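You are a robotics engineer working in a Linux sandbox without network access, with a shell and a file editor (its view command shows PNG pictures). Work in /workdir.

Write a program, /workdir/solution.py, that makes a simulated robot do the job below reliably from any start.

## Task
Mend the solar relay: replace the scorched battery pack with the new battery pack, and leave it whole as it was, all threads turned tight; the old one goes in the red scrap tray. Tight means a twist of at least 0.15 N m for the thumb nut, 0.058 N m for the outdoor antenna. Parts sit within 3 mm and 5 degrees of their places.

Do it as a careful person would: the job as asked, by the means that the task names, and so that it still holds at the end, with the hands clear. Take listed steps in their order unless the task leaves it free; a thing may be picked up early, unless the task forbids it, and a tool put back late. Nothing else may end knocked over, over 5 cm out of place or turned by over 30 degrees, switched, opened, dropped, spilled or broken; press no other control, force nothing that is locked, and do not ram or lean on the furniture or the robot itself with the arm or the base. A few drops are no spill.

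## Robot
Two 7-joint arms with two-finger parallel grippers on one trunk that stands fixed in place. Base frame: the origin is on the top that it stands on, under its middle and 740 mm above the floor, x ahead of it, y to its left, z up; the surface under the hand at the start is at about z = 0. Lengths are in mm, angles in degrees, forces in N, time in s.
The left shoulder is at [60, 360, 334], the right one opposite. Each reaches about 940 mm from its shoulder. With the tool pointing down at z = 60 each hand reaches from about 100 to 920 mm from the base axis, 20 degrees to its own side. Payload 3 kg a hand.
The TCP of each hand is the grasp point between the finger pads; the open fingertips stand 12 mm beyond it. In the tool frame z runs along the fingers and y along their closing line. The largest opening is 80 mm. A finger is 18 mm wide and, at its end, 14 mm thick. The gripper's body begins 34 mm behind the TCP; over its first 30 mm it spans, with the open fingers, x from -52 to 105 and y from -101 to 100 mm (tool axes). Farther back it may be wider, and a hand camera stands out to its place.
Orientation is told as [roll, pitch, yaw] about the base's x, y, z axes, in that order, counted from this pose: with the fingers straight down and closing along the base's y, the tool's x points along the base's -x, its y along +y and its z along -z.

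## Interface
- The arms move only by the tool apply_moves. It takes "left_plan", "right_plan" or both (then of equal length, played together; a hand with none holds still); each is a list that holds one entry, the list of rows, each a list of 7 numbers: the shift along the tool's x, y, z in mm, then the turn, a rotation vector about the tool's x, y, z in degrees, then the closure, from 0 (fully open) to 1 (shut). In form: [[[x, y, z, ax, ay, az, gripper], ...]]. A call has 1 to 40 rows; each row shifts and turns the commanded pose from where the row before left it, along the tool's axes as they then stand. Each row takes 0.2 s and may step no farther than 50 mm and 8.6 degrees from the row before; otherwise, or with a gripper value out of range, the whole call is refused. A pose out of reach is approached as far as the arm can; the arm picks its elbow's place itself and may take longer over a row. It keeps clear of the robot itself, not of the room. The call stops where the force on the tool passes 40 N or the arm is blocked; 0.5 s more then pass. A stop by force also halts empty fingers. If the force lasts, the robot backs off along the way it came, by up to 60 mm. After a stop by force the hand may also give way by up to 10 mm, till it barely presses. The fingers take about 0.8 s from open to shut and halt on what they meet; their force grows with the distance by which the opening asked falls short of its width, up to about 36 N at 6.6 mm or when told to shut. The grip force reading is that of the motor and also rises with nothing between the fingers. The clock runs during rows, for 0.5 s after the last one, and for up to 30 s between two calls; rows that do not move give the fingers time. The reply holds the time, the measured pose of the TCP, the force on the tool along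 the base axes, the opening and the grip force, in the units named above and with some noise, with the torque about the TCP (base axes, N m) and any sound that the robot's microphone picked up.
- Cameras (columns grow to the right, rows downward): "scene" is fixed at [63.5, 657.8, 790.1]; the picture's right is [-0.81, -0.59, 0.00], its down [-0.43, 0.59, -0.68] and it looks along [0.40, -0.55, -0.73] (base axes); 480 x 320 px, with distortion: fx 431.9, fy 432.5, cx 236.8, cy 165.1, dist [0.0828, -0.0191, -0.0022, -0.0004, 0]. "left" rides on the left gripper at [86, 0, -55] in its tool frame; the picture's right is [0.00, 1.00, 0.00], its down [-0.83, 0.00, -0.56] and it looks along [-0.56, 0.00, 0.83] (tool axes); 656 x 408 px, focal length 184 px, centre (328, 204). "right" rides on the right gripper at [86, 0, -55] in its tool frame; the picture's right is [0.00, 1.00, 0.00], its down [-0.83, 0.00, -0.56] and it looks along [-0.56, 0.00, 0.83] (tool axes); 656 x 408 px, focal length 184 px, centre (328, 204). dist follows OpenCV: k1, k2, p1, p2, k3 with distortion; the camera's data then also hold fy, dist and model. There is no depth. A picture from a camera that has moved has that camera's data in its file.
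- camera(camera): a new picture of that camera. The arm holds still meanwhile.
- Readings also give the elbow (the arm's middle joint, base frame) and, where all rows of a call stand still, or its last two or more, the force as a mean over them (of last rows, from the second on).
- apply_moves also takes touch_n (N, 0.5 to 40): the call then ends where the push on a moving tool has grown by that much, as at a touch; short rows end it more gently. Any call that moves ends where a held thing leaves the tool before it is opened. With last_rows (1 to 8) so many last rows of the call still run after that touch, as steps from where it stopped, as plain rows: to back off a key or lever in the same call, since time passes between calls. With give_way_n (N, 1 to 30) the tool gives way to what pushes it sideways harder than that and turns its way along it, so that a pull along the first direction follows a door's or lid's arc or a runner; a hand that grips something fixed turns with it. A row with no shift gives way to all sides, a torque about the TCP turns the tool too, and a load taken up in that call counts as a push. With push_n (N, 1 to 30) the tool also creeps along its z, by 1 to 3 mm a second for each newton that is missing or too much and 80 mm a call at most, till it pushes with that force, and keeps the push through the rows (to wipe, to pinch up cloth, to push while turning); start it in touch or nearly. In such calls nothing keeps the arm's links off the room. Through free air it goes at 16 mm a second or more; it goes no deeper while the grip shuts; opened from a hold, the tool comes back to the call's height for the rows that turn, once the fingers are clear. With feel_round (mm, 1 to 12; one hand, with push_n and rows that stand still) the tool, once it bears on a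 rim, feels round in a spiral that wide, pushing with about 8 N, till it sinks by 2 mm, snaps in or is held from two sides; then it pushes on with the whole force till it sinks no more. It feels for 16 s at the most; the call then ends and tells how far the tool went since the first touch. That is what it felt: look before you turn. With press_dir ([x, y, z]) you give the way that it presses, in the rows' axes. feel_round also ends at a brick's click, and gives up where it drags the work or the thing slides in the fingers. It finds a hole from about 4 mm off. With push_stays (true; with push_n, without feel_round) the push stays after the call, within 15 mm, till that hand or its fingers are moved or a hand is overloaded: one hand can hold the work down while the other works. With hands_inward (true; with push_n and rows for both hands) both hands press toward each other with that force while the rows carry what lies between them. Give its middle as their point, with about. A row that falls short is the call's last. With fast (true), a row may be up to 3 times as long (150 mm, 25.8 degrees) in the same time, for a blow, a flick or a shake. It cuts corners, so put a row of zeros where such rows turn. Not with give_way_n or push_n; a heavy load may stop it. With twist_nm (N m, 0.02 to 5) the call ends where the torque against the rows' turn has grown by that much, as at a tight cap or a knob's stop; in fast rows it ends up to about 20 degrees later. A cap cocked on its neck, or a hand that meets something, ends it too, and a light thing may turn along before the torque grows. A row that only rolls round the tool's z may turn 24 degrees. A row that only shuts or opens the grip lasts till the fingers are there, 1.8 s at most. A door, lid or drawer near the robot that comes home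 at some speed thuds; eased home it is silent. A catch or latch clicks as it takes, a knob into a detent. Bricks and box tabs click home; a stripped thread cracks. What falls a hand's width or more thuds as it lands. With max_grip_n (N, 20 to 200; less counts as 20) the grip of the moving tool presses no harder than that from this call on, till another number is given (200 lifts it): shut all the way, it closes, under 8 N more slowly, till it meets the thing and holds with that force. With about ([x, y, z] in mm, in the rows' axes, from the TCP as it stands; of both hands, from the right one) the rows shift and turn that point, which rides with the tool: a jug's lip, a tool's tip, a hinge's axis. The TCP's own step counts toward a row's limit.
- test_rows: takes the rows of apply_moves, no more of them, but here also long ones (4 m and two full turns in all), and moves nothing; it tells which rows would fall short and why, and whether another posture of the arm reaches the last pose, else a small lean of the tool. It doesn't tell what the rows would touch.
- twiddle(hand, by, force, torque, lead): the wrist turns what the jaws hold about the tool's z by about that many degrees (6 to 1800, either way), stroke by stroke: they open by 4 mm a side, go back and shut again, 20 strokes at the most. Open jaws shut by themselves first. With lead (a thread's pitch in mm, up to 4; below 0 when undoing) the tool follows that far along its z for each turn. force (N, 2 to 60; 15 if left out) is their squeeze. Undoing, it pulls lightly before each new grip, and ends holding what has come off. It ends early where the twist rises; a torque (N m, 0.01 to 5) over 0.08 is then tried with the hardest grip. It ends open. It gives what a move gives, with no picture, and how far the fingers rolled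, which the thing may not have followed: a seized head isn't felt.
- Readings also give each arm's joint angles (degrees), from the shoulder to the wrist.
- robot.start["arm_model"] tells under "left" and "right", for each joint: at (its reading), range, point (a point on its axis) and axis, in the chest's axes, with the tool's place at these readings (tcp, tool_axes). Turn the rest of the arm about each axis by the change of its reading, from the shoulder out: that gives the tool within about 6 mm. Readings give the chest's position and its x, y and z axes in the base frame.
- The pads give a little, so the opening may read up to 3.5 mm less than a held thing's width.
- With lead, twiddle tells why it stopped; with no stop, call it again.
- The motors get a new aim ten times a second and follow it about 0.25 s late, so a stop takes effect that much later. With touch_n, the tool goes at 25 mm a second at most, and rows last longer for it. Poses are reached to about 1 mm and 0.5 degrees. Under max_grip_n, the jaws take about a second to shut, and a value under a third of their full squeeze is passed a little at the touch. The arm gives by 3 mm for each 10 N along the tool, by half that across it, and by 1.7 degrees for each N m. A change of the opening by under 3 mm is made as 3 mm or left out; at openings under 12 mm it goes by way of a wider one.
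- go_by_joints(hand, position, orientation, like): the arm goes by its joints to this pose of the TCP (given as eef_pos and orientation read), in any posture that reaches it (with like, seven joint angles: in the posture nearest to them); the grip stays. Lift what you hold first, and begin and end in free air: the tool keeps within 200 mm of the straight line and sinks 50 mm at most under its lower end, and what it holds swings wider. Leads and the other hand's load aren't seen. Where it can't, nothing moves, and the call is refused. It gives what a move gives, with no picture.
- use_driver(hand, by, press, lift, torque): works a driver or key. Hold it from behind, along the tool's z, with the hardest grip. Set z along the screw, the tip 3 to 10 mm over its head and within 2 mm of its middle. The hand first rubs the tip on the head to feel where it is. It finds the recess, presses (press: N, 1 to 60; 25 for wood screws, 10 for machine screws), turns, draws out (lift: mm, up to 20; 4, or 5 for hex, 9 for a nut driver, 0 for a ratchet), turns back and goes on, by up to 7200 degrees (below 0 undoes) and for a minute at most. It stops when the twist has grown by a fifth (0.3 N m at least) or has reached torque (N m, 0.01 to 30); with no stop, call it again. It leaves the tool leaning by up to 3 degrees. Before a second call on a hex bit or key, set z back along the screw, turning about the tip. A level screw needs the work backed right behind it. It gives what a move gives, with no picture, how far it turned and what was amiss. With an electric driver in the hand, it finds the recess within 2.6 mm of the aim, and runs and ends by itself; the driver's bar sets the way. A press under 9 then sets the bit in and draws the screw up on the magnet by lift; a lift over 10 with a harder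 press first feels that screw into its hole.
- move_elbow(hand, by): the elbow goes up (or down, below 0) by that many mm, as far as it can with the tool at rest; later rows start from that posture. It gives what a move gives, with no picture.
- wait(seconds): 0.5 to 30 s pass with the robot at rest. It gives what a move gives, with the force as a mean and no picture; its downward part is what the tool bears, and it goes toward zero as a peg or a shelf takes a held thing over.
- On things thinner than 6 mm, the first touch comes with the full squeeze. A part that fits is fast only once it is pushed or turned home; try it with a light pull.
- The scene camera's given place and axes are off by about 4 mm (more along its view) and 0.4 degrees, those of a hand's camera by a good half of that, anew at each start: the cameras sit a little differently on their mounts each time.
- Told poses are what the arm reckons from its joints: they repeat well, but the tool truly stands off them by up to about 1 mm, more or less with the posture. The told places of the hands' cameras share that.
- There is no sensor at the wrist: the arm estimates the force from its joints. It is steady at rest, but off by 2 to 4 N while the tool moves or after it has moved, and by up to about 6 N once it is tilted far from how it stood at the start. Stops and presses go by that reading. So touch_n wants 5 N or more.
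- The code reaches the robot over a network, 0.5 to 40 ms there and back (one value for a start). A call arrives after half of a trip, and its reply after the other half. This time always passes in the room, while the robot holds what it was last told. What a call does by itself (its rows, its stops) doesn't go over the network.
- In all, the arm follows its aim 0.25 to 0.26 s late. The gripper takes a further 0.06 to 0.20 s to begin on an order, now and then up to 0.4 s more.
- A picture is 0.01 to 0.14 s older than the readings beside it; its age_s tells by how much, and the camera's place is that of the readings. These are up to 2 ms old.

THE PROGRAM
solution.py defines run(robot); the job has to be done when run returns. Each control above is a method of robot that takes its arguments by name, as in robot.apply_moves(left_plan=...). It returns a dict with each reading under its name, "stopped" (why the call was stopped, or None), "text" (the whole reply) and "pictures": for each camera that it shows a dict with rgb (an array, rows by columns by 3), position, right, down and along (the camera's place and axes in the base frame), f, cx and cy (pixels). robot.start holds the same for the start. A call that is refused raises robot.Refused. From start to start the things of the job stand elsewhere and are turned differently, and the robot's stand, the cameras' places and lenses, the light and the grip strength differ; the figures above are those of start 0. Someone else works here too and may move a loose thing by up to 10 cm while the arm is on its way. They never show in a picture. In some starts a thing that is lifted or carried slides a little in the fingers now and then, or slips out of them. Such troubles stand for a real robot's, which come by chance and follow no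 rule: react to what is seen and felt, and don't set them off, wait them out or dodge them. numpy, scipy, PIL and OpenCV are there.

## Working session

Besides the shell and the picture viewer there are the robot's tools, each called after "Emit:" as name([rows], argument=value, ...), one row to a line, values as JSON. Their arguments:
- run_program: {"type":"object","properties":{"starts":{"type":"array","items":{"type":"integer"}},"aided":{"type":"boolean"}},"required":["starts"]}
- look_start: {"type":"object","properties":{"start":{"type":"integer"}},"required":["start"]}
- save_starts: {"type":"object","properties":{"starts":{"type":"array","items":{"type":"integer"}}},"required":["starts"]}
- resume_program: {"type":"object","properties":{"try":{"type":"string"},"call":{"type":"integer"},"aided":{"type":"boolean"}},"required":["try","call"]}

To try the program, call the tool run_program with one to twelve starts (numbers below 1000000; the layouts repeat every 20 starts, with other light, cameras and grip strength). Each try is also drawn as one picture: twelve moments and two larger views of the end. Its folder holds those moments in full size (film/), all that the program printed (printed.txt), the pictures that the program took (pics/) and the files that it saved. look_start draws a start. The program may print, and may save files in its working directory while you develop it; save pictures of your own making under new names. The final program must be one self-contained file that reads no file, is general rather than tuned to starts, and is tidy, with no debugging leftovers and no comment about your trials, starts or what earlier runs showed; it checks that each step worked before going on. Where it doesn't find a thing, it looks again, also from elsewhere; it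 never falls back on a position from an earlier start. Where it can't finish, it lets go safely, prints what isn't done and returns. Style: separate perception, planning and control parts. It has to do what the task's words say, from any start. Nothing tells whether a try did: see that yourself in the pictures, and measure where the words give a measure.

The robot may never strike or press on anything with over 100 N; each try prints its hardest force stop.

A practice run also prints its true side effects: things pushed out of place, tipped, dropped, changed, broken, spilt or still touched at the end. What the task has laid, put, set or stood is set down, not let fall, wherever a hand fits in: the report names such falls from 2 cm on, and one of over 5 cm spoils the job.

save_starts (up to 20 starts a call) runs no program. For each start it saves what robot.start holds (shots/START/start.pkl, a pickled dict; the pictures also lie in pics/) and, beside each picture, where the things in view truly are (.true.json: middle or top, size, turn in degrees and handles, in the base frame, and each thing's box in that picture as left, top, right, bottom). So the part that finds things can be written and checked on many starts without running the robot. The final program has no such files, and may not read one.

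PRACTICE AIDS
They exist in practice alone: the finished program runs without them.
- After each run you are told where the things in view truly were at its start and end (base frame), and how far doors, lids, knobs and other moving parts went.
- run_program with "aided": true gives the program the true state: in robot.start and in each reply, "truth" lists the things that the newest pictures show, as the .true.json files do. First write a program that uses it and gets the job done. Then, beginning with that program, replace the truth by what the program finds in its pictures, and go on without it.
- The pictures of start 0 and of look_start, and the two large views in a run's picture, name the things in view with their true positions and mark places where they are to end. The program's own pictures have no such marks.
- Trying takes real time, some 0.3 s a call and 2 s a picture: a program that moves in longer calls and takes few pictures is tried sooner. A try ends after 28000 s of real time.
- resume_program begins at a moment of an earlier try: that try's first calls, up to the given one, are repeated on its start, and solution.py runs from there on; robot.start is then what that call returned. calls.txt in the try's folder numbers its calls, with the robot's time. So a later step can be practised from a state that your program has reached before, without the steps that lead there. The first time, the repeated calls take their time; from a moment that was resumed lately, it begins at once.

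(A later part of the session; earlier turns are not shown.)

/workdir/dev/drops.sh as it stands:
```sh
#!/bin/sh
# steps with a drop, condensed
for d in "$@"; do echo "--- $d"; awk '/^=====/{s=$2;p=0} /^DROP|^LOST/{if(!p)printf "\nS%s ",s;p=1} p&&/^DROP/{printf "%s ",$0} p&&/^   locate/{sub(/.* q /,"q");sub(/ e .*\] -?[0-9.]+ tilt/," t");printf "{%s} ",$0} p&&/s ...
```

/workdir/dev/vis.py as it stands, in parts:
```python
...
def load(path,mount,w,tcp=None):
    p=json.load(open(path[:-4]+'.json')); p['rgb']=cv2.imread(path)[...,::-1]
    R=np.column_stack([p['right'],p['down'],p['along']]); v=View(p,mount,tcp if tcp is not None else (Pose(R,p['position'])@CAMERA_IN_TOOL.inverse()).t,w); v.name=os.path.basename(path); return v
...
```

Emit:
run_program(starts=[430,431,432,433,434,435,436,437,438,439], aided=true)

```text
start 430: the program ran to its end; ended at 798 s after 484 calls; force stops 0; side effects: none; picture: runs/062_start430/film.png
truly, at the start (base frame, mm): relay base middle [390.0, -63.0, 38.0], turned -175.0 degrees; solar cover middle [390.0, -63.0, 47.0], turned -175.0 degrees; new battery pack middle [344.0, 131.0, 10.0], turned -9.0 degrees; thumb nut middle [434.0, -59.0, 75.0], turned -175.0 degrees; thumb nut middle [346.0, -66.0, 75.0], turned -175.0 degrees; outdoor antenna middle [462.0, -83.0, 115.0], turned -175.0 degrees; red scrap tray top [408.0, -223.0, 4.0], turned -117.0 degrees; leaflet middle [649.0, 16.0, 133.0], turned -82.0 degrees; red scrap tray middle [408.0, -223.0, 12.0], turned -117.0 degrees
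truly, at the end (base frame, mm): relay base middle [391.0, -62.0, 38.0], turned -174.0 degrees; solar cover middle [362.0, -112.0, 63.0], turned -176.0 degrees; thumb nut middle [445.0, 68.0, 8.0], turned 57.0 degrees; thumb nut middle [348.0, 52.0, 8.0], turned 89.0 degrees; outdoor antenna middle [428.0, 260.0, 48.0], turned 42.0 degrees; scorched battery pack middle [408.0, -224.0, 14.0], turned 63.0 degrees; red scrap tray top [408.0, -223.0, 4.0], turned -117.0 degrees
Not done: there is no way to grip the cover; the antenna is not known to be fitted; the thumb nut is not known to be fitted; the thumb nut is not known to be fitted; the cover is not known to be fitted

start 431: the program ran to its end; ended at 755 s after 520 calls; force stops 0; side effects: none; picture: runs/062_start431/film.png
truly, at the start (base frame, mm): relay base middle [349.0, 88.0, 38.0], turned -99.0 degrees; solar cover middle [349.0, 88.0, 47.0], turned -99.0 degrees; new battery pack middle [430.0, 301.0, 10.0], turned 17.0 degrees; thumb nut middle [356.0, 132.0, 75.0], turned -99.0 degrees; thumb nut middle [342.0, 45.0, 75.0], turned -99.0 degrees; outdoor antenna middle [386.0, 153.0, 115.0], turned -99.0 degrees; red scrap tray top [408.0, -233.0, 4.0], turned -79.0 degrees; leaflet middle [663.0, 69.0, 133.0], turned -90.0 degrees; red scrap tray middle [408.0, -233.0, 12.0], turned -79.0 degrees
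truly, at the end (base frame, mm): relay base middle [349.0, 87.0, 38.0], turned -99.0 degrees; solar cover middle [349.0, 86.0, 47.0], turned -98.0 degrees; new battery pack middle [349.0, 87.0, 20.0], turned -99.0 degrees; thumb nut middle [459.0, 20.0, 8.0], turned -123.0 degrees; thumb nut middle [192.0, 88.0, 8.0], turned -45.0 degrees; outdoor antenna middle [300.0, 339.0, 48.0], turned 102.0 degrees; scorched battery pack middle [408.0, -233.0, 14.0], turned -79.0 degrees; red scrap tray top [408.0, -233.0, 4.0], turned -79.0 degrees
Not done: enough; the antenna is not known to be fitted; the thumb nut is not known to be fitted; the thumb nut is not known to be fitted

start 432: the program ran to its end; ended at 1035 s after 721 calls; force stops 0; side effects: none; picture: runs/062_start432/film.png
truly, at the start (base frame, mm): relay base middle [280.0, 54.0, 38.0], turned -122.0 degrees; solar cover middle [280.0, 54.0, 47.0], turned -122.0 degrees; new battery pack middle [361.0, 225.0, 10.0], turned 145.0 degrees; thumb nut middle [304.0, 91.0, 75.0], turned -122.0 degrees; thumb nut middle [257.0, 17.0, 75.0], turned -122.0 degrees; outdoor antenna middle [339.0, 99.0, 115.0], turned -122.0 degrees; red scrap tray top [445.0, -263.0, 4.0], turned -105.0 degrees; leaflet middle [549.0, 72.0, 133.0], turned -95.0 degrees; red scrap tray middle [445.0, -263.0, 12.0], turned -105.0 degrees
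truly, at the end (base frame, mm): relay base middle [271.0, 74.0, 38.0], turned -129.0 degrees; solar cover middle [270.0, 74.0, 47.0], turned -129.0 degrees; new battery pack middle [271.0, 74.0, 20.0], turned -129.0 degrees; outdoor antenna middle [604.0, -284.0, 48.0], turned 16.0 degrees; scorched battery pack middle [445.0, -262.0, 14.0], turned -106.0 degrees; red scrap tray top [445.0, -263.0, 4.0], turned -105.0 degrees
Not done: enough; the antenna is not known to be fitted; the thumb nut is not known to be fitted; the thumb nut is not known to be fitted

start 433: the program ran to its end; ended at 732 s after 496 calls; force stops 0; side effects: none; picture: runs/062_start433/film.png
truly, at the start (base frame, mm): relay base middle [279.0, 93.0, 38.0], turned -136.0 degrees; solar cover middle [279.0, 93.0, 47.0], turned -136.0 degrees; new battery pack middle [290.0, 276.0, 10.0], turned 172.0 degrees; thumb nut middle [310.0, 123.0, 75.0], turned -136.0 degrees; thumb nut middle [247.0, 62.0, 75.0], turned -136.0 degrees; outdoor antenna middle [347.0, 123.0, 115.0], turned -136.0 degrees; red scrap tray top [341.0, -278.0, 4.0], turned -93.0 degrees; leaflet middle [569.0, -28.0, 133.0], turned -102.0 degrees
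truly, at the end (base frame, mm): relay base middle [279.0, 91.0, 38.0], turned -133.0 degrees; solar cover middle [279.0, 91.0, 47.0], turned -133.0 degrees; thumb nut middle [284.0, -76.0, 8.0], turned 87.0 degrees; thumb nut middle [349.0, -13.0, 8.0], turned 132.0 degrees; scorched battery pack middle [342.0, -275.0, 14.0], turned -124.0 degrees; red scrap tray top [341.0, -278.0, 4.0], turned -93.0 degrees
Not done: enough; the antenna is not known to be fitted; the thumb nut is not known to be fitted; the thumb nut is not known to be fitted

start 434: the program ran to its end; ended at 799 s after 533 calls; force stops 0; side effects: none; picture: runs/062_start434/film.png
truly, at the start (base frame, mm): relay base middle [365.0, 67.0, 38.0], turned -93.0 degrees; solar cover middle [365.0, 67.0, 47.0], turned -93.0 degrees; new battery pack middle [432.0, 249.0, 10.0], turned 156.0 degrees; thumb nut middle [367.0, 111.0, 75.0], turned -93.0 degrees; thumb nut middle [362.0, 23.0, 75.0], turned -93.0 degrees; outdoor antenna middle [395.0, 135.0, 115.0], turned -93.0 degrees; leaflet middle [657.0, -48.0, 133.0], turned -96.0 degrees
truly, at the end (base frame, mm): relay base middle [365.0, 68.0, 38.0], turned -93.0 degrees; solar cover middle [365.0, 68.0, 47.0], turned -93.0 degrees; thumb nut middle [236.0, -13.0, 8.0], turned -116.0 degrees; thumb nut middle [236.0, 68.0, 8.0], turned -122.0 degrees; outdoor antenna middle [605.0, 291.0, 48.0], turned 124.0 degrees; scorched battery pack middle [321.0, -346.0, 14.0], turned -79.0 degrees; red scrap tray top [324.0, -364.0, 4.0], turned -79.0 degrees
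Not done: enough; the antenna is not known to be fitted; the thumb nut is not known to be fitted; the thumb nut is not known to be fitted

start 435: the program ran to its end; ended at 738 s after 504 calls; force stops 0; side effects: none; picture: runs/062_start435/film.png
truly, at the start (base frame, mm): relay base middle [319.0, 29.0, 38.0], turned -82.0 degrees; solar cover middle [319.0, 29.0, 47.0], turned -82.0 degrees; new battery pack middle [445.0, 34.0, 10.0], turned 46.0 degrees; thumb nut middle [312.0, 73.0, 75.0], turned -82.0 degrees; thumb nut middle [325.0, -14.0, 75.0], turned -82.0 degrees; outdoor antenna middle [334.0, 102.0, 115.0], turned -82.0 degrees; red scrap tray top [533.0, -307.0, 4.0], turned -121.0 degrees; leaflet middle [610.0, 44.0, 133.0], turned -92.0 degrees; red scrap tray middle [533.0, -307.0, 12.0], turned -121.0 degrees
truly, at the end (base frame, mm): relay base middle [319.0, 27.0, 38.0], turned -81.0 degrees; solar cover middle [319.0, 26.0, 47.0], turned -81.0 degrees; new battery pack middle [319.0, 27.0, 20.0], turned -81.0 degrees; thumb nut middle [413.0, 164.0, 8.0], turned -107.0 degrees; thumb nut middle [380.0, -125.0, 8.0], turned -156.0 degrees; outdoor antenna middle [301.0, 341.0, 48.0], turned 117.0 degrees; scorched battery pack middle [533.0, -307.0, 14.0], turned -121.0 degrees; red scrap tray top [533.0, -307.0, 4.0], turned -121.0 degrees
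Not done: enough; the antenna is not known to be fitted; the thumb nut is not known to be fitted; the thumb nut is not known to be fitted

start 436: the program ran to its end; ended at 794 s after 506 calls; force stops 0; side effects: none; picture: runs/062_start436/film.png
truly, at the start (base frame, mm): relay base middle [380.0, -44.0, 38.0], turned -36.0 degrees; solar cover middle [380.0, -44.0, 47.0], turned -36.0 degrees; new battery pack middle [400.0, 130.0, 10.0], turned -150.0 degrees; thumb nut middle [344.0, -18.0, 75.0], turned -36.0 degrees; thumb nut middle [416.0, -70.0, 75.0], turned -36.0 degrees; outdoor antenna middle [338.0, 18.0, 115.0], turned -36.0 degrees; red scrap tray top [387.0, -317.0, 4.0], turned -94.0 degrees; leaflet middle [609.0, 32.0, 133.0], turned -87.0 degrees; red scrap tray middle [387.0, -317.0, 12.0], turned -94.0 degrees
truly, at the end (base frame, mm): relay base middle [379.0, -43.0, 38.0], turned -35.0 degrees; solar cover middle [379.0, -43.0, 47.0], turned -36.0 degrees; thumb nut middle [236.0, 35.0, 8.0], turned -89.0 degrees; thumb nut middle [283.0, -141.0, 8.0], turned -16.0 degrees; outdoor antenna middle [380.0, 292.0, 48.0], turned -178.0 degrees; scorched battery pack middle [386.0, -318.0, 14.0], turned -95.0 degrees; red scrap tray top [387.0, -317.0, 4.0], turned -94.0 degrees
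Not done: enough; the antenna is not known to be fitted; the thumb nut is not known to be fitted; the thumb nut is not known to be fitted

start 437: the program ran to its end; ended at 2137 s after 918 calls; force stops 0; side effects: none; picture: runs/062_start437/film.png
truly, at the start (base frame, mm): relay base middle [230.0, 84.0, 38.0], turned -177.0 degrees; solar cover middle [230.0, 84.0, 47.0], turned -177.0 degrees; new battery pack middle [349.0, 268.0, 10.0], turned 113.0 degrees; thumb nut middle [274.0, 87.0, 75.0], turned -177.0 degrees; thumb nut middle [186.0, 82.0, 75.0], turned -177.0 degrees; outdoor antenna middle [301.0, 62.0, 115.0], turned -177.0 degrees; red scrap tray top [313.0, -301.0, 4.0], turned -90.0 degrees; leaflet middle [612.0, 149.0, 133.0], turned -92.0 degrees; red scrap tray middle [313.0, -301.0, 12.0], turned -90.0 degrees
truly, at the end (base frame, mm): relay base middle [229.0, 84.0, 38.0], turned -175.0 degrees; battery clamp middle [230.0, 85.0, 38.0], turned -175.0 degrees; radio board middle [229.0, 85.0, 54.0], turned -175.0 degrees; solar cover middle [339.0, -4.0, 37.0], turned -145.0 degrees; new battery pack middle [229.0, 84.0, 20.0], turned -174.0 degrees; thumb nut middle [252.0, 212.0, 8.0], turned -138.0 degrees; thumb nut middle [236.0, -44.0, 8.0], turned 59.0 degrees; outdoor antenna middle [350.0, -105.0, 7.0], turned 16.0 degrees; scorched battery pack middle [318.0, -303.0, 14.0], turned 149.0 degrees; red scrap tray top [313.0, -301.0, 4.0], turned -90.0 degrees
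Not done: the cover is not to be found; the antenna is not known to be fitted; the thumb nut is not known to be fitted; the thumb nut is not known to be fitted; the cover is not known to be fitted

start 438: the program ran to its end; ended at 790 s after 520 calls; force stops 0; side effects: none; picture: runs/062_start438/film.png
truly, at the start (base frame, mm): relay base middle [256.0, 120.0, 38.0], turned -137.0 degrees; solar cover middle [256.0, 120.0, 47.0], turned -137.0 degrees; new battery pack middle [419.0, 260.0, 10.0], turned -118.0 degrees; thumb nut middle [288.0, 150.0, 75.0], turned -137.0 degrees; thumb nut middle [224.0, 90.0, 75.0], turned -137.0 degrees; outdoor antenna middle [325.0, 149.0, 115.0], turned -137.0 degrees; leaflet middle [553.0, -23.0, 133.0], turned -102.0 degrees
truly, at the end (base frame, mm): relay base middle [285.0, 105.0, 38.0], turned -88.0 degrees; solar cover middle [286.0, 105.0, 47.0], turned -88.0 degrees; new battery pack middle [285.0, 105.0, 20.0], turned -88.0 degrees; outdoor antenna middle [301.0, 340.0, 48.0], turned 59.0 degrees; scorched battery pack middle [302.0, -360.0, 14.0], turned -61.0 degrees
Not done: enough; the antenna is not known to be fitted; the thumb nut is not known to be fitted; the thumb nut is not known to be fitted

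start 439: the program ran to its end; ended at 827 s after 531 calls; force stops 0; side effects: none; picture: runs/062_start439/film.png
truly, at the start (base frame, mm): relay base middle [284.0, -34.0, 38.0], turned -114.0 degrees; solar cover middle [284.0, -34.0, 47.0], turned -114.0 degrees; new battery pack middle [147.0, 80.0, 10.0], turned -9.0 degrees; thumb nut middle [302.0, 6.0, 75.0], turned -114.0 degrees; thumb nut middle [267.0, -74.0, 75.0], turned -114.0 degrees; outdoor antenna middle [337.0, 20.0, 115.0], turned -114.0 degrees; red scrap tray top [480.0, -237.0, 4.0], turned -120.0 degrees; leaflet middle [559.0, 94.0, 133.0], turned -96.0 degrees; red scrap tray middle [480.0, -237.0, 12.0], turned -120.0 degrees
truly, at the end (base frame, mm): relay base middle [284.0, -33.0, 38.0], turned -113.0 degrees; solar cover middle [285.0, -33.0, 47.0], turned -113.0 degrees; outdoor antenna middle [332.0, 291.0, 48.0], turned 90.0 degrees; scorched battery pack middle [480.0, -236.0, 14.0], turned -120.0 degrees; red scrap tray top [480.0, -237.0, 4.0], turned -120.0 degrees
Not done: enough; the antenna is not known to be fitted; the thumb nut is not known to be fitted; the thumb nut is not known to be fitted
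```

```bash
cd /workdir; W=300 dev/drops.sh runs/062_* | sed 's/ ERR [^}]*}/}/g' | grep -v "enough"
```

```text
--- runs/062_start430
S4 DROP cover from [391.3, -62.7, 136.7] LOST {q0.93 t 0} studs {q0.91 t 0} studs pick(c0) put(table t0) table 
S9 DROP old pack from [390.9, -62.8, 111.4] LOST {q0.8 t 6} astray {q0.71 t 6} astray pick(c0) put(tray t0) tray 
S10 DROP new pack from [364.8, 79.8, 52.4] LOST {q0.83 t 0} table {q0.74 t 0} table pick(c100) put(table t0) table pick(c0) put(relay t0) 
S15 DROP cover from [370.5, -77.0, 160.0] LOST {q0.18 t 46} {q0.66 t 46} astray {q0.59 t 46} astray 
!! S15 TROUBLE there is no way to grip the cover
--- runs/062_start431
S4 DROP cover from [349.0, 87.9, 136.7] LOST {q0.93 t 0} studs {q0.92 t 0} studs pick(c0) put(table t0) table 
S9 DROP old pack from [349.4, 87.8, 100.3] LOST {q0.75 t 0} studs {q0.69 t 0} studs pick(c0) put(tray t0) tray 
S10 DROP new pack from [395.5, 200.2, 112.4] LOST {q0.8 t 0} table {q0.79 t 0} table pick(c263.0) put(table t0) table pick(c0) put(relay t0) 
S15 DROP cover from [296.9, 49.8, 160.0] LOST {q0.77 t 10} astray {q0.79 t 10} astray {q0.83 t 1.2} table {q0.84 t 0.3} table pick(c0) put(table t0) table pick(c0) put(relay t0) 
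--- runs/062_start432
S4 DROP cover from [277.5, 54.4, 159.0] LOST {q0.89 t 0} studs {q0.87 t 0} studs pick(c0) put(table t0) table 
S9 DROP old pack from [278.1, 54.1, 111.4] LOST {q0.65 t 12} astray {q0.59 t 12} astray pick(c84.8) put(tray t0) tray 
S10 DROP new pack from [298.8, 96.4, 112.4] LOST {q0.65 t 90} astray {q0.79 t 90} astray pick(c212) put(table t90) astray pick(c233.0) put(table t18) RETRY put(table t18) RETRY pick(c100) put(table t0) table pick(c0) put(relay t0) RETRY put(relay t0) LOST {q0.76 t 7} astray {q0.56 t 7} astray pick(c
S15 DROP cover from [444.1, -286.6, 108.0] LOST {q0.83 t 15} astray {q0.82 t 15} astray pick(c0) put(table t0) table pick(c0) put(relay t0) 
--- runs/062_start433
S4 DROP cover from [279.4, 92.4, 147.9] LOST {q0.91 t 0} studs {q0.9 t 0} studs pick(c0) put(table t0) table 
S9 DROP old pack from [279.6, 92.3, 100.3] LOST {q0.82 t 0} studs {q0.73 t 0} studs pick(c0) put(tray t14) tray 
S10 DROP new pack from [290.0, 195.7, 101.0] LOST {q0.77 t 0} table {q0.73 t 0} table pick(c233.0) put(table t0) table pick(c0) put(relay t0) 
S15 DROP cover from [492.6, -356.3, 314.4] LOST {q0.88 t 0} table {q0.86 t 0} table pick(c0) put(relay t0) 
--- runs/062_start434
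S4 DROP cover from [365.1, 68.1, 159.0] LOST {q0.89 t 0} studs {q0.89 t 0} studs pick(c0) put(table t0) table 
S9 DROP old pack from [371.6, 42.0, 112.4] LOST {q0.81 t 90} astray {q0.74 t 90} astray pick(c262) put(table t6) table pick(c0) put(tray t0) tray 
S10 DROP new pack from [422.3, 196.2, 55.0] LOST {q0.77 t 0} table {q0.8 t 0} table pick(c100) put(table t0) table pick(c0) put(relay t0) 
S15 DROP cover from [346.2, 19.7, 160.0] LOST {q0.81 t 15} astray {q0.8 t 15} astray pick(c0) put(table t0) table pick(c0) put(relay t0) 
--- runs/062_start435
S4 DROP cover from [318.2, 28.0, 160.0] LOST {q0.92 t 0} studs {q0.88 t 0} studs pick(c0) put(table t0) table 
S9 DROP old pack from [318.6, 27.8, 78.0] LOST {q0.78 t 0} studs {q0.73 t 0} studs pick(c0) put(tray t0) tray 
S10 DROP new pack from [415.8, 127.2, 52.4] LOST {q0.83 t 0} table {q0.79 t 0} table pick(c100) put(table t0) table pick(c0) put(relay t0) 
S15 DROP cover from [250.5, 87.1, 160.0] LOST {q0.6 t 10} astray {q0.6 t 10} astray pick(c0) put(table t0) table pick(c0) put(relay t0) 
--- runs/062_start436
S4 DROP cover from [355.2, -64.9, 160.0] LOST {q0.57 t 12} astray {q0.53 t 12} astray pick(c0) put(table t0) table 
S9 DROP old pack from [379.6, -43.7, 112.4] LOST {q0.74 t 0} studs {q0.71 t 0} studs pick(c0) put(tray t0) tray 
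S10 DROP new pack from [398.1, 40.0, 69.0] LOST {q0.74 t 0} table {q0.7 t 0} table pick(c100) put(table t0) table pick(c0) put(relay t0) 
S15 DROP cover from [277.0, -117.6, 133.6] LOST {q0.79 t 0} table {q0.8 t 0} table {q0.1 t 90.0} pick(c0) put(relay t0) 
--- runs/062_start437
S4 DROP cover from [229.8, 85.7, 160.0] LOST {q0.89 t 0} studs {q0.88 t 0} studs pick(c0) put(table t0) table 
S7 LOST {q0.87 t 0.8} table {q0.81 t 0.0} table pick(c0) put(table t0) table 
S9 DROP old pack from [230.1, 85.5, 89.1] LOST {q0.8 t 0} studs {q0.7 t 0} studs pick(c0) put(tray t24) tray 
S10 DROP new pack from [242.0, 106.2, 112.4] LOST {q0.78 t 12} astray {q0.78 t 12} astray pick(c100) put(table t0) table pick(c0) put(relay t0) 
S15 DROP cover from [474.8, -106.1, 210.1] LOST {q0.24 t 180} astray {q0.2 t 180} {q0.25 t 180} astray {q0.04 t 180} {q0.34 t 180} astray {q0.19 t 180} {q0.32 t 180} astray {q0.25 t 180} {q0.27 t 180} astray {q0.2 t 180} {q0.43 t 180} astray {q0.2 t 180} {q0.29 t 180} astray {q0.06 t 180} {q0.38 t 1
!! S15 TROUBLE the cover is not to be found
--- runs/062_start438
S3 LOST {q0.88 t 0.8} studs {q0.91 t 1.3} studs pick(c0) put(table t0) table 
S4 DROP cover from [286.8, 105.9, 159.0] LOST {q0.92 t 0} studs {q0.88 t 0} studs pick(c0) put(table t0) table 
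S9 DROP old pack from [286.4, 106.2, 113.1] LOST {q0.79 t 0} studs {q0.72 t 0} studs pick(c0) put(tray t32) tray 
S10 DROP new pack from [340.2, 174.1, 112.4] LOST {q0.84 t 0} table {q0.71 t 0} table pick(c100) put(table t0) table pick(c0) put(relay t0) 
S15 DROP cover from [477.5, -375.6, 349.0] LOST {q0.86 t 0} table {q0.84 t 0} table pick(c0) put(relay t0) 
--- runs/062_start439
S4 DROP cover from [284.3, -32.0, 125.6] LOST {q0.9 t 0} studs {q0.88 t 0} studs pick(c0) put(table t0) table 
S9 DROP old pack from [311.3, -46.8, 112.4] LOST {q0.55 t 12} astray {q0.52 t 12} astray pick(c0) put(tray t0) tray 
S10 DROP new pack from [239.4, 16.4, 69.0] LOST {q0.75 t 15} astray {q0.71 t 15} astray pick(c0) put(table t0) table pick(c0) put(relay t0) 
S15 DROP cover from [397.6, -218.2, 116.9] LOST {q0.77 t 16} astray {q0.78 t 16} astray {q0.39 t 2.3} table {q0.4 t 3.4} table pick(c0) put(table t0) table pick(c0) put(relay t0) 
```

```bash
cd /workdir && awk '/^===== 3 /,/^===== 4 /' runs/062_start438/log.txt | grep -v "gap\|test" | cut -c1-200 | head -90
```

```text
===== 3 thumb nut table call 113 t 196
  plan pick relay True [289.1, 150.4, 81.5, 118.5, -0.0, 0.0] 0 24.4
#114 mo r 197.5 348.2 36.4 59.4 | 0.1 0.3 120.1 F -0.1 0.4 -1.0 T -0.14 w 31.9 J 12 -56 by=200 right hand out of reach, approached as far as the arm can: row 1
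#116 ap r 202.7 289.8 150.2 126.8 | 0.1 -0.2 -31.3 F 0.1 0.8 0.3 T 0.03 w 31.9 J -3 96
#117 pic 20
   follow cover q 0.86 e 0.9 n 100 moved [-1.3, 0.7, 0.0] 2.0 tilt 0.0 ERR [0.9, -0.2, 0.5] -0.5 tilt 0
#118 ap r 203.7 286.6 152.7 126.8 | 0.2 -0.2 -29.4 F 1.1 -0.1 0.7 T 0.01 w 31.9 J -2 95
#119 ap r 206.0 286.8 152.2 81.6 | 0.2 -0.2 -29.5 F 0.9 1.4 -1.9 T 0.05 w 31.9 J -2 95 touch=7
#120 pic 21
   follow cover q 0.78 e 0.83 n 100 moved [-0.2, -0.3, 0.0] 0.0 tilt 0.0 ERR [0.8, -0.4, 0.5] -0.5 tilt 0
#121 ap r 207.1 287.1 152.2 81.3 | -0.2 -0.1 -29.1 F 1.2 0.22 -1.23 T 0.04 w 24.0 J -2 94
#122 ap r 208.6 287.1 152.5 81.4 | -0.1 -0.1 -4.0 F 1.2 0.2 -0.9 T 0.06 w 24.0 J 3 72
#123 pic 22
   thread thumb nut q 0.81 e 0.85 n 100 moved [0.1, 0.7, 0.0] 0.2 tilt 0.0 ERR [0.6, 0.6, 0.0] - tilt 0
#124 ap r 211.9 286.5 151.0 81.9 | 0.2 -0.1 -106.7 F 0.0 -3.6 -0.3 T -0.11 w 24.0 J 49 -156
#125 ap r 213.2 286.4 151.0 81.9 | 0.2 -0.1 -106.5 F -0.07 0.69 -1.8 T -0.11 w 31.9 J 49 -156
#126 ap r 216.4 287.0 152.3 82.2 | -0.1 0.2 -31.1 F -0.1 -0.3 -1.8 T -0.06 w 31.9 J -1 96
#127 ap r 217.3 286.8 152.0 82.0 | -0.1 0.2 -31.1 F -0.36 -0.87 -1.71 T -0.13 w 24.4 J -1 96
#128 ap r 220.4 286.3 152.0 82.8 | 0.1 0.0 -106.7 F -1.0 -1.4 0.5 T -0.21 w 24.4 J 49 -156
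#129 ap r 221.8 286.4 152.0 82.8 | 0.1 0.0 -106.6 F 0.0 1.14 0.31 T -0.24 w 32.3 J 49 -156
#130 ap r 224.9 286.8 152.4 82.7 | -0.1 0.2 -31.6 F 0.9 0.6 -0.2 T 0.02 w 32.3 J -1 97
#131 ap r 226.0 286.5 152.1 82.5 | -0.1 0.2 -30.8 F -0.2 -0.57 -0.36 T -0.1 w 24.0 J 0 96
#132 ap r 229.2 286.1 151.8 83.4 | 0.1 -0.1 -106.5 F -1.6 -1.8 0.0 T -0.23 w 24.0 J 50 -156
#133 ap r 230.7 287.2 152.5 83.3 | 0.1 0.0 -107.0 F 0.52 -0.04 0.0 T -0.18 w 31.9 J 49 -156
#134 ap r 233.8 286.9 152.7 83.8 | 0.0 0.3 -31.2 F 0.1 0.6 -1.2 T 0.08 w 31.9 J 0 97
#135 ap r 234.7 286.7 152.5 83.8 | -0.1 -0.2 -31.2 F 0.83 -1.09 -1.05 T -0.11 w 24.4 J 0 98
#136 ap r 237.8 286.4 151.7 84.7 | -0.2 0.0 -106.4 F -2.3 -2.4 -1.0 T 0.08 w 24.4 J 50 -156
#137 ap r 239.7 286.4 151.7 84.7 | -0.2 0.0 -106.3 F -0.46 0.62 -1.45 T 0.08 w 32.3 J 50 -156
#138 ap r 242.9 286.9 152.1 84.5 | -0.1 0.0 -31.1 F 1.4 0.0 -1.2 T -0.08 w 32.3 J 0 97
#139 ap r 243.8 286.9 151.9 84.5 | 0.0 0.0 -30.8 F 1.18 -0.57 -0.73 T -0.18 w 24.0 J 0 97
#140 ap r 246.9 286.7 151.3 85.1 | 0.2 0.0 -106.7 F -1.6 -4.0 0.6 T 0.0 w 24.0 J 50 -156
#141 ap r 248.3 286.6 151.4 85.1 | 0.2 0.0 -106.5 F -0.19 0.5 -0.55 T -0.01 w 31.9 J 50 -156
#142 ap r 251.5 287.1 152.3 85.0 | -0.1 -0.1 -31.1 F 0.5 0.6 -1.3 T 0.02 w 31.9 J 1 98
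#143 ap r 252.4 287.0 152.1 85.2 | -0.1 -0.2 -31.1 F 0.39 0.82 -0.3 T -0.21 w 24.4 J 0 98
#144 ap r 255.6 286.6 151.9 86.0 | 0.1 -0.1 -106.6 F 0.2 1.4 -0.7 T -0.08 w 24.4 J 51 -155
#145 ap r 257.0 286.6 151.9 86.0 | 0.0 -0.1 -106.7 F -0.6 1.2 -0.79 T -0.1 w 32.3 J 51 -155
#146 ap r 260.2 286.8 152.4 86.1 | -0.2 0.1 -31.1 F 0.2 1.0 -1.0 T -0.29 w 32.3 J 2 98
#147 ap r 261.3 286.7 152.3 86.2 | -0.1 0.1 -31.0 F -0.03 0.09 -0.53 T -0.32 w 24.0 J 2 98
#148 ap r 264.5 286.5 152.0 87.0 | 0.1 0.0 -106.8 F 1.4 1.6 -0.6 T -0.12 w 24.0 J 51 -155
#149 ap r 265.9 286.4 151.9 86.9 | 0.1 0.0 -106.8 F 1.39 1.58 -0.74 T -0.11 w 31.9 J 51 -155
#150 ap r 269.1 286.3 152.1 86.6 | 0.0 0.2 -31.3 F 1.3 0.7 -0.7 T -0.1 w 31.9 J 2 98
#151 ap r 270.8 286.9 152.3 86.5 | -0.1 0.1 -30.7 F 0.09 1.2 -0.64 T -0.06 w 24.4 J 2 98
#152 ap r 274.6 286.7 151.9 87.0 | 0.0 0.2 -106.8 F 0.9 -0.7 -1.0 T -0.03 w 24.0 J 51 -155
#153 ap r 276.1 286.5 152.0 87.8 | 0.0 0.2 -106.8 F 0.26 0.31 -1.03 T 0.02 w 31.9 J 51 -156
#154 ap r 279.2 286.8 152.5 87.8 | -0.1 -0.1 -31.5 F 2.0 -0.2 -1.5 T 0.07 w 31.9 J 1 98
#155 ap r 280.1 286.6 152.4 87.7 | 0.0 -0.1 -31.0 F 1.07 -0.87 -0.89 T 0.04 w 24.4 J 1 98
#156 ap r 281.6 286.6 152.4 87.6 | 0.1 0.0 73.4 F 0.0 0.6 -0.9 T -0.31 w 24.2 J 21 5
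#157 ap r 282.9 286.8 152.8 94.1 | 0.0 0.0 73.7 F -0.1 1.6 -1.1 T -0.21 w 24.2 J 21 5
#158 pic 23
   flat cover q 0.01 e 0.02 n 100 moved [1.8, 1.0, 1.6] -2.2 tilt 0.8 ERR [-29.7, 15.8, 2.1] -47.5 tilt 0
#159 ap r 284.4 286.5 152.2 87.8 | 0.0 0.0 73.6 F -0.2 0.6 -0.8 T 0.03 w 24.2 J 21 5
#160 pic 24
   thread thumb nut q 0.06 e 0.13 n 100 moved [0.5, 4.1, -0.0] 1.5 tilt 0.0 ERR [1.1, 6.7, -6.0] - tilt 0
LOST thumb nut the relay is not where it was
#161 ap r 285.6 286.6 152.2 87.9 | 0.0 0.0 73.6 F 0.32 0.33 -0.1 T 0.05 w 32.3 J 21 5
#162 ap r 286.9 286.7 152.6 148.3 | 0.0 0.0 73.7 F -0.2 -0.4 -0.3 T -0.13 w 32.3 J 25 1
#164 ap r 289.9 287.4 151.8 210.2 | 0.0 -0.1 -9.0 F 0.1 0.1 -1.6 T -0.01 w 32.3 J 14 78
#165 pic 25
#167 ap r 293.8 287.6 151.9 209.7 | 0.0 0.0 111.2 F -0.8 -0.1 -0.9 T -0.1 w 32.3 J 27 -40
#168 pic 26
#170 ap r 297.6 287.9 151.6 209.7 | 0.2 0.1 -129.1 F -1.1 0.3 -1.6 T -0.06 w 32.3 J 39 -156
#171 pic 27
  weak relay 0.02
   follow cover q 0.89 e 0.95 n 150 moved [30.8, -15.0, 0.0] -0.5 tilt 0.0 ERR [-0.3, 0.1, 0.5] 0.2 tilt 0
   follow antenna q 0.81 e 1.0 n 125 moved [0.2, 0.3, -0.0] -7.6 tilt 0.0 ERR [-0.2, 0.2, -0.0] - tilt 0
   follow thumb nut q 0.66 e 0.77 n 100 moved [3.2, 0.8, -0.0] 4.8 tilt 0.0 ERR [-0.3, -0.1, 0.0] - tilt 0
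   follow new pack q 0.83 e 0.98 n 150 moved [0.1, -0.8, -0.0] -0.2 tilt 0.0 ERR [0.4, -0.1, -0.0] -0.5 tilt 0
  cands 0.88@[286, 150, 81]t1 0.88@[286, 150, 81]t1 0.79@[285, 150, 81]t2 0.78@[286, 150, 81]t7
   locate thumb nut q 0.88 e 0.96 n 150 moved [-1.0, -2.4, 5.7] 2.6 tilt 0.8 ERR [-0.4, 0.3, -0.3] - tilt 0
  settled studs [285.7, 150.2, 72.7] 0.82
#173 ap r 303.0 283.9 152.4 171.1 | 0.2 0.1 -128.7 F 0.2 2.0 -0.2 T -0.06 w 32.3 J 37 -153
#174 pic 28
#176 ap r 306.8 284.2 151.7 170.7 | 0.1 -0.1 111.2 F -0.2 0.5 -0.9 T -0.05 w 32.3 J 19 -40
#177 pic 29
#179 ap r 310.7 283.9 152.7 170.4 | -0.1 0.1 -8.7 F 0.9 0.3 -0.8 T -0.13 w 32.3 J 5 76
#180 pic 30
  cands 0.91@[286, 150, 81]t1 0.90@[286, 150, 81]t1 0.90@[286, 150, 81]t1 0.89@[286, 150, 81]t0
   locate thumb nut q 0.91 e 0.99 n 150 moved [0.4, 0.2, 0.2] 4.7 tilt 1.3 ERR [-0.1, 0.3, -0.2] - tilt 0
  settled studs [286.0, 150.4, 72.8] 1.3
  plan pick studs True [285.8, 150.3, 87.3, 111.6, 1.3, -0.1] 0 24.4
#182 ap r 314.2 286.3 151.6 131.7 | -1.5 -0.2 -31.0 F 0.7 1.5 -1.4 T 0.09 w 32.3 J 2 98
#183 pic 31
   follow thumb nut q 0.87 e 0.92 n 100 moved [0.4, 0.3, -0.0] 1.2 tilt 1.3 ERR [0.3, 0.6, -0.2] - tilt 0
#184 ap r 315.3 286.2 151.5 132.9 | -1.4 -0.2 -29.9 F 0.6 1.0 -1.8 T -0.09 w 32.3 J 2 97
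#185 ap r 317.6 286.6 150.6 87.2 | -1.5 -0.2 -29.9 F -0.3 0.0 -2.1 T 0.11 w 32.3 J 0 96 touch=7
#186 pic 32
   follow thumb nut q 0.96 e 1.0 n 100 moved [0.0, 0.0, -0.0] 3.1 tilt 1.3 ERR [0.3, 0.6, -0.2] - tilt 0
#187 ap r 318.8 286.5 150.4 87.4 | -1.2 -0.2 -29.4 F -0.92 -1.15 -1.75 T 0.14 w 24.0 J 0 96
#188 pic 33
   thread thumb nut q 0.83 e 0.86 n 100 moved [1.1, 0.4, -0.0] 0.0 tilt 1.3 ERR [1.5, 1.0, -0.2] - tilt 0
```

```bash
cd /workdir && awk '/^===== 10 /,/^===== 11 /' runs/062_start432/log.txt | grep "plan p\|locate\|settled\|make room\|DROP\|RETRY\|LOST\|BLOCK\|=====\|TROUB\|held\|touch \|snap\|follow relay\|stopped\|refused" | grep -v "TOUCH" | cut -c1-170
```

```text
===== 10 new pack relay call 321 t 496
  plan pick table True [360.7, 224.6, 23.4, 144.3, -0.0, 0.0] 0 37.4
  plan put relay [277.7, 53.7, 33.4, 239.8, -0.0, 0.0] 0.0
DROP new pack from [298.8, 96.4, 112.4]
LOST new pack 
   follow relay q 0.66 e 0.82 n 150 moved [-0.0, -0.2, -0.0] 0.0 tilt 0.0 ERR [-0.3, -0.5, -0.0] -0.2 tilt 0
   locate new pack q 0.65 e 0.82 n 150 moved [-4.6, 18.7, -60.4] -0.2 tilt 90.0 ERR [0.2, 0.1, -0.1] -0.2 tilt 90
  settled astray [280.2, 87.1, 28.9] 90.0
   locate new pack q 0.79 e 0.93 n 150 moved [-0.1, 0.2, -0.3] -0.0 tilt 89.6 ERR [0.1, 0.4, -0.3] -0.3 tilt 90
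  settled astray [280.1, 87.3, 28.6] 89.64
  plan pick astray True [271.8, 93.6, 30.6, 142.7, -0.0, 11.6] 212 67.6
  plan put table [219.9, -107.6, 20.9, 110.0, 0.0, 12.0] 90.0
   held new pack q 0.92 e 0.95 n 100 moved [-0.0, -0.1, -0.0] -0.7 tilt 91.7 ERR [-0.5, 0.8, -0.3] -0.5 tilt 91
   touch True -0.38
  settled astray [224.2, -116.9, 18.9] 90.0
  plan pick astray True [219.2, -104.2, 23.0, 111.2, 0.0, 42.0] 233.0 67.6
  plan put table [379.1, 305.4, 20.1, 70.0, 0.0, -30.0] 18.0
  weak held new pack 0.02 0.06
   held new pack q 0.43 e 0.81 n 100 moved [-0.1, 0.1, -9.1] -0.3 tilt 17.5 ERR [-6.0, -15.9, 4.4] -1.4 tilt 38
   touch True 8.52
   held new pack q 0.44 e 0.82 n 100 moved [-0.0, 0.0, 0.0] -0.0 tilt 17.7 ERR [-5.6, -16.1, 4.6] -1.0 tilt 39
   touch True 8.63
RETRY the new pack does not come down where it should
  plan put table [126.4, 133.1, 29.2, 210.4, 0.8, -29.6] 18.0
  weak held new pack 0.28 0.48
   held new pack q 0.28 e 0.48 n 100 moved [-2.2, -1.1, 0.2] 0.1 tilt 18.1 ERR [12.6, 7.8, 4.8] -1.1 tilt 39
   touch True 8.77
  weak held new pack 0.26 0.51
   held new pack q 0.26 e 0.51 n 100 moved [-0.0, -0.2, -1.4] 0.3 tilt 28.6 ERR [13.0, 7.9, 2.3] -0.7 tilt 39
   touch True 1.75
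RETRY the new pack has been moved
  plan pick table True [99.2, 140.5, 23.4, 121.2, -0.0, 0.0] 100 37.4
  plan put table [370.0, 325.3, 23.4, 120.0, -0.0, 0.0] 0.0
   held new pack q 0.85 e 0.93 n 100 moved [0.2, 0.3, -0.5] 0.2 tilt 0.0 ERR [-0.2, 0.6, -0.4] 0.3 tilt 0
   touch True -0.62
  settled table [380.2, 308.1, 0.0] 0.0
  plan pick table True [380.2, 308.1, 23.4, 120.4, -0.0, 0.0] 0 37.4
  plan put relay [277.7, 53.5, 33.4, 59.8, -0.0, 0.0] 0.0
   held new pack q 0.87 e 0.92 n 100 moved [0.3, 0.2, -0.7] -0.4 tilt 0.2 ERR [-0.1, 0.8, -0.6] -0.4 tilt 0
   follow relay q 0.33 e 0.56 n 100 moved [-16.6, 11.8, 0.0] 0.3 tilt 0.0 ERR [-11.9, -14.7, 0.0] 0.1 tilt 0
   follow relay q 0.38 e 0.49 n 150 moved [6.0, 7.1, -0.0] 0.1 tilt 0.0 ERR [-5.9, -4.5, -0.0] -0.8 tilt 0
RETRY the relay has been moved
  plan put relay [266.7, 72.3, 34.1, 50.7, -0.1, 0.1] 0.0
   held new pack q 0.9 e 0.95 n 100 moved [0.1, -0.2, -3.4] 0.5 tilt 0.7 ERR [-0.0, 0.6, -1.0] -0.0 tilt 1
   follow relay q 0.48 e 0.65 n 100 moved [-0.1, -2.4, -0.0] 1.0 tilt 0.0 ERR [-6.0, -6.9, -0.0] 0.3 tilt 0
   touch True 62.95 [-0.6, 0.3, 63.0]
   held new pack q 0.9 e 0.94 n 100 moved [-1.4, -1.5, 0.0] -0.1 tilt 6.3 ERR [0.1, 0.2, -0.4] -0.4 tilt 6
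   follow relay q 0.46 e 0.62 n 100 moved [-0.1, -0.1, -0.0] 0.0 tilt 0.0 ERR [-6.1, -7.0, -0.0] 0.3 tilt 0
   touch True 65.35 [0.7, 0.1, 65.3]
   held new pack q 0.91 e 0.95 n 100 moved [-0.1, -0.1, -0.1] 0.1 tilt 0.7 ERR [0.1, 0.6, -0.6] -0.5 tilt 1
   follow relay q 0.44 e 0.62 n 100 moved [0.2, -0.2, -0.0] -0.0 tilt 0.0 ERR [-6.0, -7.2, -0.0] 0.2 tilt 0
   touch True 65.09 [0.1, -0.4, 65.1]
   held new pack q 0.87 e 0.94 n 100 moved [-0.3, -0.2, -0.2] 0.1 tilt 1.2 ERR [0.8, 0.5, -0.3] -0.5 tilt 1
   follow relay q 0.45 e 0.63 n 100 moved [0.1, 0.3, -0.0] 0.0 tilt 0.0 ERR [-5.9, -7.9, -0.0] 0.3 tilt 0
   touch True 64.83 [-0.1, 0.3, 64.8]
   held new pack q 0.91 e 0.94 n 100 moved [-0.2, -0.2, -0.2] 0.1 tilt 1.4 ERR [0.1, 0.1, -0.7] 0.0 tilt 2
   follow relay q 0.42 e 0.6 n 100 moved [-0.3, 0.2, -0.0] -0.0 tilt 0.0 ERR [-6.2, -7.7, -0.0] 0.2 tilt 0
   touch True 65.45 [0.0, -0.8, 65.5]
   held new pack q 0.91 e 0.95 n 100 moved [-0.1, -0.1, -0.1] 0.1 tilt 0.4 ERR [-0.3, 0.0, -0.3] 0.1 tilt 0
   follow relay q 0.41 e 0.6 n 100 moved [-0.3, -0.5, 0.0] 0.0 tilt 0.0 ERR [-6.5, -8.3, 0.0] 0.3 tilt 0
   touch True 65.48 [0.4, -0.1, 65.5]
   held new pack q 0.9 e 0.94 n 100 moved [-0.0, -0.0, -0.0] 0.0 tilt 0.2 ERR [0.6, 0.8, -0.2] 0.4 tilt 0
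   follow relay q 0.43 e 0.61 n 100 moved [0.1, -0.1, -0.0] -0.1 tilt 0.0 ERR [-6.4, -8.4, -0.0] 0.2 tilt 0
   touch True 5.43 [0.5, 0.1, 5.4]
   held new pack q 0.91 e 0.95 n 100 moved [0.1, 0.2, -0.1] 0.1 tilt 0.2 ERR [0.6, 0.9, -0.3] 0.5 tilt 0
   follow relay q 0.42 e 0.61 n 100 moved [-0.7, -1.0, -0.0] 0.0 tilt 0.0 ERR [-6.1, -7.3, -0.0] 0.2 tilt 0
   touch True 65.13 [0.1, 0.6, 65.1]
#474 ap r 696.7 264.2 66.8 240.9 | 0.0 -0.7 -7.7 F -2.9 -0.5 0.4 T 0.1 w 0.0 J -32 77 heard: thud stopped in row 9 (right hand): the held thing left the tool; the command
LOST new pack a part has slipped out
   follow relay q 0.45 e 0.61 n 150 moved [0.2, 0.3, -0.0] 0.0 tilt 0.0 ERR [-5.8, -7.1, -0.0] 0.3 tilt 0
   locate new pack q 0.76 e 0.94 n 150 moved [-4.8, 9.2, -198.6] -1.0 tilt 7.6 ERR [-0.1, 0.3, -0.8] -0.1 tilt 7
  settled astray [257.2, 76.2, 14.3] 7.62
   locate new pack q 0.56 e 0.91 n 150 moved [-0.2, 0.3, 0.4] -0.1 tilt 7.2 ERR [-0.2, 0.4, -0.4] -0.1 tilt 7
  settled astray [257.0, 76.4, 14.6] 7.2
  plan pick astray True [260.9, 79.1, 35.0, 16.4, 4.0, -0.0] 291.0 37.4
  plan put table [237.8, -93.5, 20.8, -40.0, -0.0, -6.0] 0.0
   held new pack q 0.91 e 0.94 n 100 moved [-0.3, 0.0, -0.1] -0.1 tilt 0.2 ERR [-0.2, -0.4, -0.6] -0.0 tilt 0
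   touch True -0.32
  settled table [235.2, -91.2, 0.0] 0.0
  plan pick table True [235.2, -91.2, 23.4, 139.9, -0.0, 0.0] 0 37.4
  plan put relay [266.2, 68.9, 33.4, 231.3, -0.0, 0.0] 0.0
   held new pack q 0.82 e 0.91 n 100 moved [-0.5, -0.2, 0.1] -0.1 tilt 0.1 ERR [-0.3, -0.4, 0.3] 0.4 tilt 0
   follow relay q 0.55 e 0.64 n 100 moved [-0.3, -0.1, -0.0] 0.1 tilt 0.0 ERR [-6.1, -7.1, -0.0] 0.3 tilt 0
   touch True 65.2 [0.1, 0.4, 65.2]
   held new pack q 0.79 e 0.91 n 100 moved [-0.7, -0.7, 0.2] 0.0 tilt 3.6 ERR [-0.3, -0.4, -0.1] 0.3 tilt 3
   follow relay q 0.54 e 0.64 n 100 moved [0.1, 0.1, -0.0] -0.1 tilt 0.0 ERR [-6.1, -7.1, -0.0] 0.3 tilt 0
   touch True 65.3 [-0.7, 0.6, 65.3]
   held new pack q 0.86 e 0.96 n 100 moved [-0.4, -0.2, 0.6] 0.1 tilt 3.0 ERR [-0.4, 0.3, 0.5] 0.4 tilt 3
   follow relay q 0.56 e 0.67 n 100 moved [-0.3, -0.0, -0.0] 0.0 tilt 0.0 ERR [-6.3, -7.1, -0.0] 0.3 tilt 0
   touch True 64.69 [0.1, 0.0, 64.7]
   held new pack q 0.85 e 0.92 n 100 moved [-0.8, -0.8, 0.2] -0.1 tilt 3.8 ERR [-0.4, -0.1, -0.5] 0.3 tilt 4
   follow relay q 0.57 e 0.7 n 100 moved [0.4, 0.0, -0.0] -0.0 tilt 0.0 ERR [-6.0, -7.1, -0.0] 0.3 tilt 0
   touch True 5.9 [-0.2, 0.9, 5.9]
   held new pack q 0.87 e 0.94 n 100 moved [-0.1, -0.0, -0.0] 0.0 tilt 0.4 ERR [-0.3, 0.5, -0.4] 0.2 tilt 1
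   follow relay q 0.55 e 0.67 n 100 moved [-1.4, -1.7, -0.0] 0.0 tilt 0.0 ERR [-6.3, -7.8, -0.0] 0.3 tilt 0
   touch True 64.57 [-0.7, 0.2, 64.6]
   held new pack q 0.87 e 0.94 n 100 moved [-0.5, -0.9, -0.1] 0.1 tilt 2.6 ERR [-0.5, -0.2, -0.5] 0.3 tilt 3
   follow relay q 0.58 e 0.7 n 100 moved [-0.0, 0.5, -0.0] 0.1 tilt 0.0 ERR [-6.4, -7.3, -0.0] 0.4 tilt 0
   touch True 65.37 [-0.1, -0.3, 65.4]
   held new pack q 0.86 e 0.95 n 100 moved [0.1, 0.1, 0.2] 0.2 tilt 0.3 ERR [-0.9, 0.4, 0.2] -0.6 tilt 0
   follow relay q 0.58 e 0.7 n 100 moved [0.1, -0.2, -0.0] -0.0 tilt 0.0 ERR [-6.3, -7.5, -0.0] 0.4 tilt 0
   touch True 65.22 [0.5, 0.1, 65.2]
   held new pack q 0.89 e 0.95 n 100 moved [-0.2, -0.1, 0.1] 0.1 tilt 1.3 ERR [-0.7, 0.2, 0.2] 0.5 tilt 1
   follow relay q 0.57 e 0.68 n 100 moved [-0.0, -0.1, -0.0] -0.1 tilt 0.0 ERR [-6.4, -7.6, -0.0] 0.3 tilt 0
   touch True 6.1 [0.4, 0.3, 6.1]
   follow relay q 0.79 e 0.86 n 150 moved [5.8, 7.0, -0.0] -0.1 tilt 0.0 ERR [-0.6, 0.4, -0.0] 0.2 tilt 0
RETRY the new pack does not go into its slot
  plan put table [237.3, -92.3, 22.2, -19.9, -0.8, 14.0] 0.0
   held new pack q 0.91 e 0.94 n 100 moved [0.1, 0.1, -0.1] -0.1 tilt 0.5 ERR [-0.4, -0.2, -0.3] 0.2 tilt 1
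   touch True -0.03
  settled table [235.2, -92.6, 0.0] 0.0
  plan pick table True [235.2, -92.6, 23.4, 160.4, -0.0, 0.0] 0 37.4
  plan put relay [270.4, 74.4, 33.4, 51.2, -0.0, 0.0] 0.0
   held new pack q 0.91 e 0.95 n 100 moved [0.2, -0.1, -0.5] -0.1 tilt 0.3 ERR [-0.0, 0.6, -0.4] 0.4 tilt 0
   follow relay q 0.84 e 0.88 n 100 moved [-0.0, -0.0, -0.0] 0.2 tilt 0.0 ERR [-0.6, 0.4, -0.0] 0.4 tilt 0
   touch True 0.83 [0.4, 0.2, 0.8]
   snap  snap
stopped in row 9 (right hand): the force on the tool changed by as much as was asked; the commanded pose now lies on the row's line, as far along as the tool got
   follow relay q 0.92 e 0.97 n 100 moved [0.2, -0.4, -0.0] -0.0 tilt 0.0 ERR [-0.4, -0.0, -0.0] 0.4 tilt 0
===== 11 clamp relay call 587 t 860
```

```bash
cd /workdir && python3 - <<'EOF'
import pickle
P=pickle.load(open('runs/062_start432/pics.pkl','rb')); last=None
for i,p in enumerate(P):
    t=[t for t in p['truth'] or [] if t['name']=='relay base']
    if t:
        c=(t[0]['centre'][:2],t[0]['yaw'])
        if c!=last: print(i,p['n'],c)
        last=c
EOF
cat dev/displace.py
```

```text
0 4 ([280.0, 54.0], -122.0)
17 103 ([279.0, 54.0], -120.0)
23 156 ([278.0, 54.0], -120.0)
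77 375 ([273.0, 80.0], -130.0)
94 438 ([273.0, 77.0], -129.0)
98 453 ([273.0, 78.0], -129.0)
102 469 ([272.0, 76.0], -129.0)
118 536 ([271.0, 75.0], -129.0)
122 554 ([271.0, 74.0], -129.0)
"""Replay hover pictures with the belief displaced, as if someone had moved the thing."""
exec(open('/workdir/dev/vis.py').read())
import re,collections
log=lambda *a:None; report=lambda *a:None
G['log']=log; G['report']=report
rng=np.random.default_rng(1); res=collections.defaultdict(lambda:[0,0,0,0]); names=sys.argv[1].split(',')
for d in sorted(glob.glob("/workdir/runs/04[47]_start*")):
    if d.endswith("1111"): continue
    L=[l for l in open(d+'/log.txt') if 'gap' not in l]
    for k,l in enumerate(L):
        m=re.match(r'#\d+ pic (\d+)',l)
        if not m or not L[k+1].startswith('   follow') or 'test' not in L[k-2]: continue
        mm=re.match(r'\s+follow (.*?) q (\S+) e (\S+) n (\d+) moved \[(.*?)\] (\S+) tilt',L[k+1])
        if np.linalg.norm(eval(mm[5]))>3 or float(mm[2])<.4: continue
        v,sc=state(d,int(m[1]))
        c=[p for p in sc.parts+[sc.base] if p.name==mm[1] and getattr(p,'where','relay')]
        c=min(c,key=lambda p:np.linalg.norm(p.centre[:2]-v.hand.pose.t[:2]))
        inrel=c in sc.relay(); name='RELAY '+c.name if inrel else c.name
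        if names!=['all'] and name not in names: continue
        t=sc.base if inrel else c; true=t.pose
        for _ in range(2):
            a=rng.uniform(0,6.28); r=rng.uniform(10,100); p=F(*(true.t[:2]+r*np.array([np.cos(a),np.sin(a)])),true.t[2],true.yaw+rng.uniform(-15,15))
            if inrel: sc.place_relay(p)
            else: t.pose=p
            if not inrel and sc.is_hidden(t,v): res[name][3]+=1; continue
            ok=sc.follow(t,[v])
            e=np.linalg.norm(t.pose.t-true.t); y=abs(wrap(t.pose.yaw-true.yaw,t.model.period)) if t.model.period else 0
            good=e<4 and y<5
            res[name][0 if ok and good else 1 if ok else 2]+=1
            if ok and not good: print(d[-14:],m[1],name,round(e),round(y))
for k,v in res.items(): print(k,'right/wrong/unseen/hidden',v)
```

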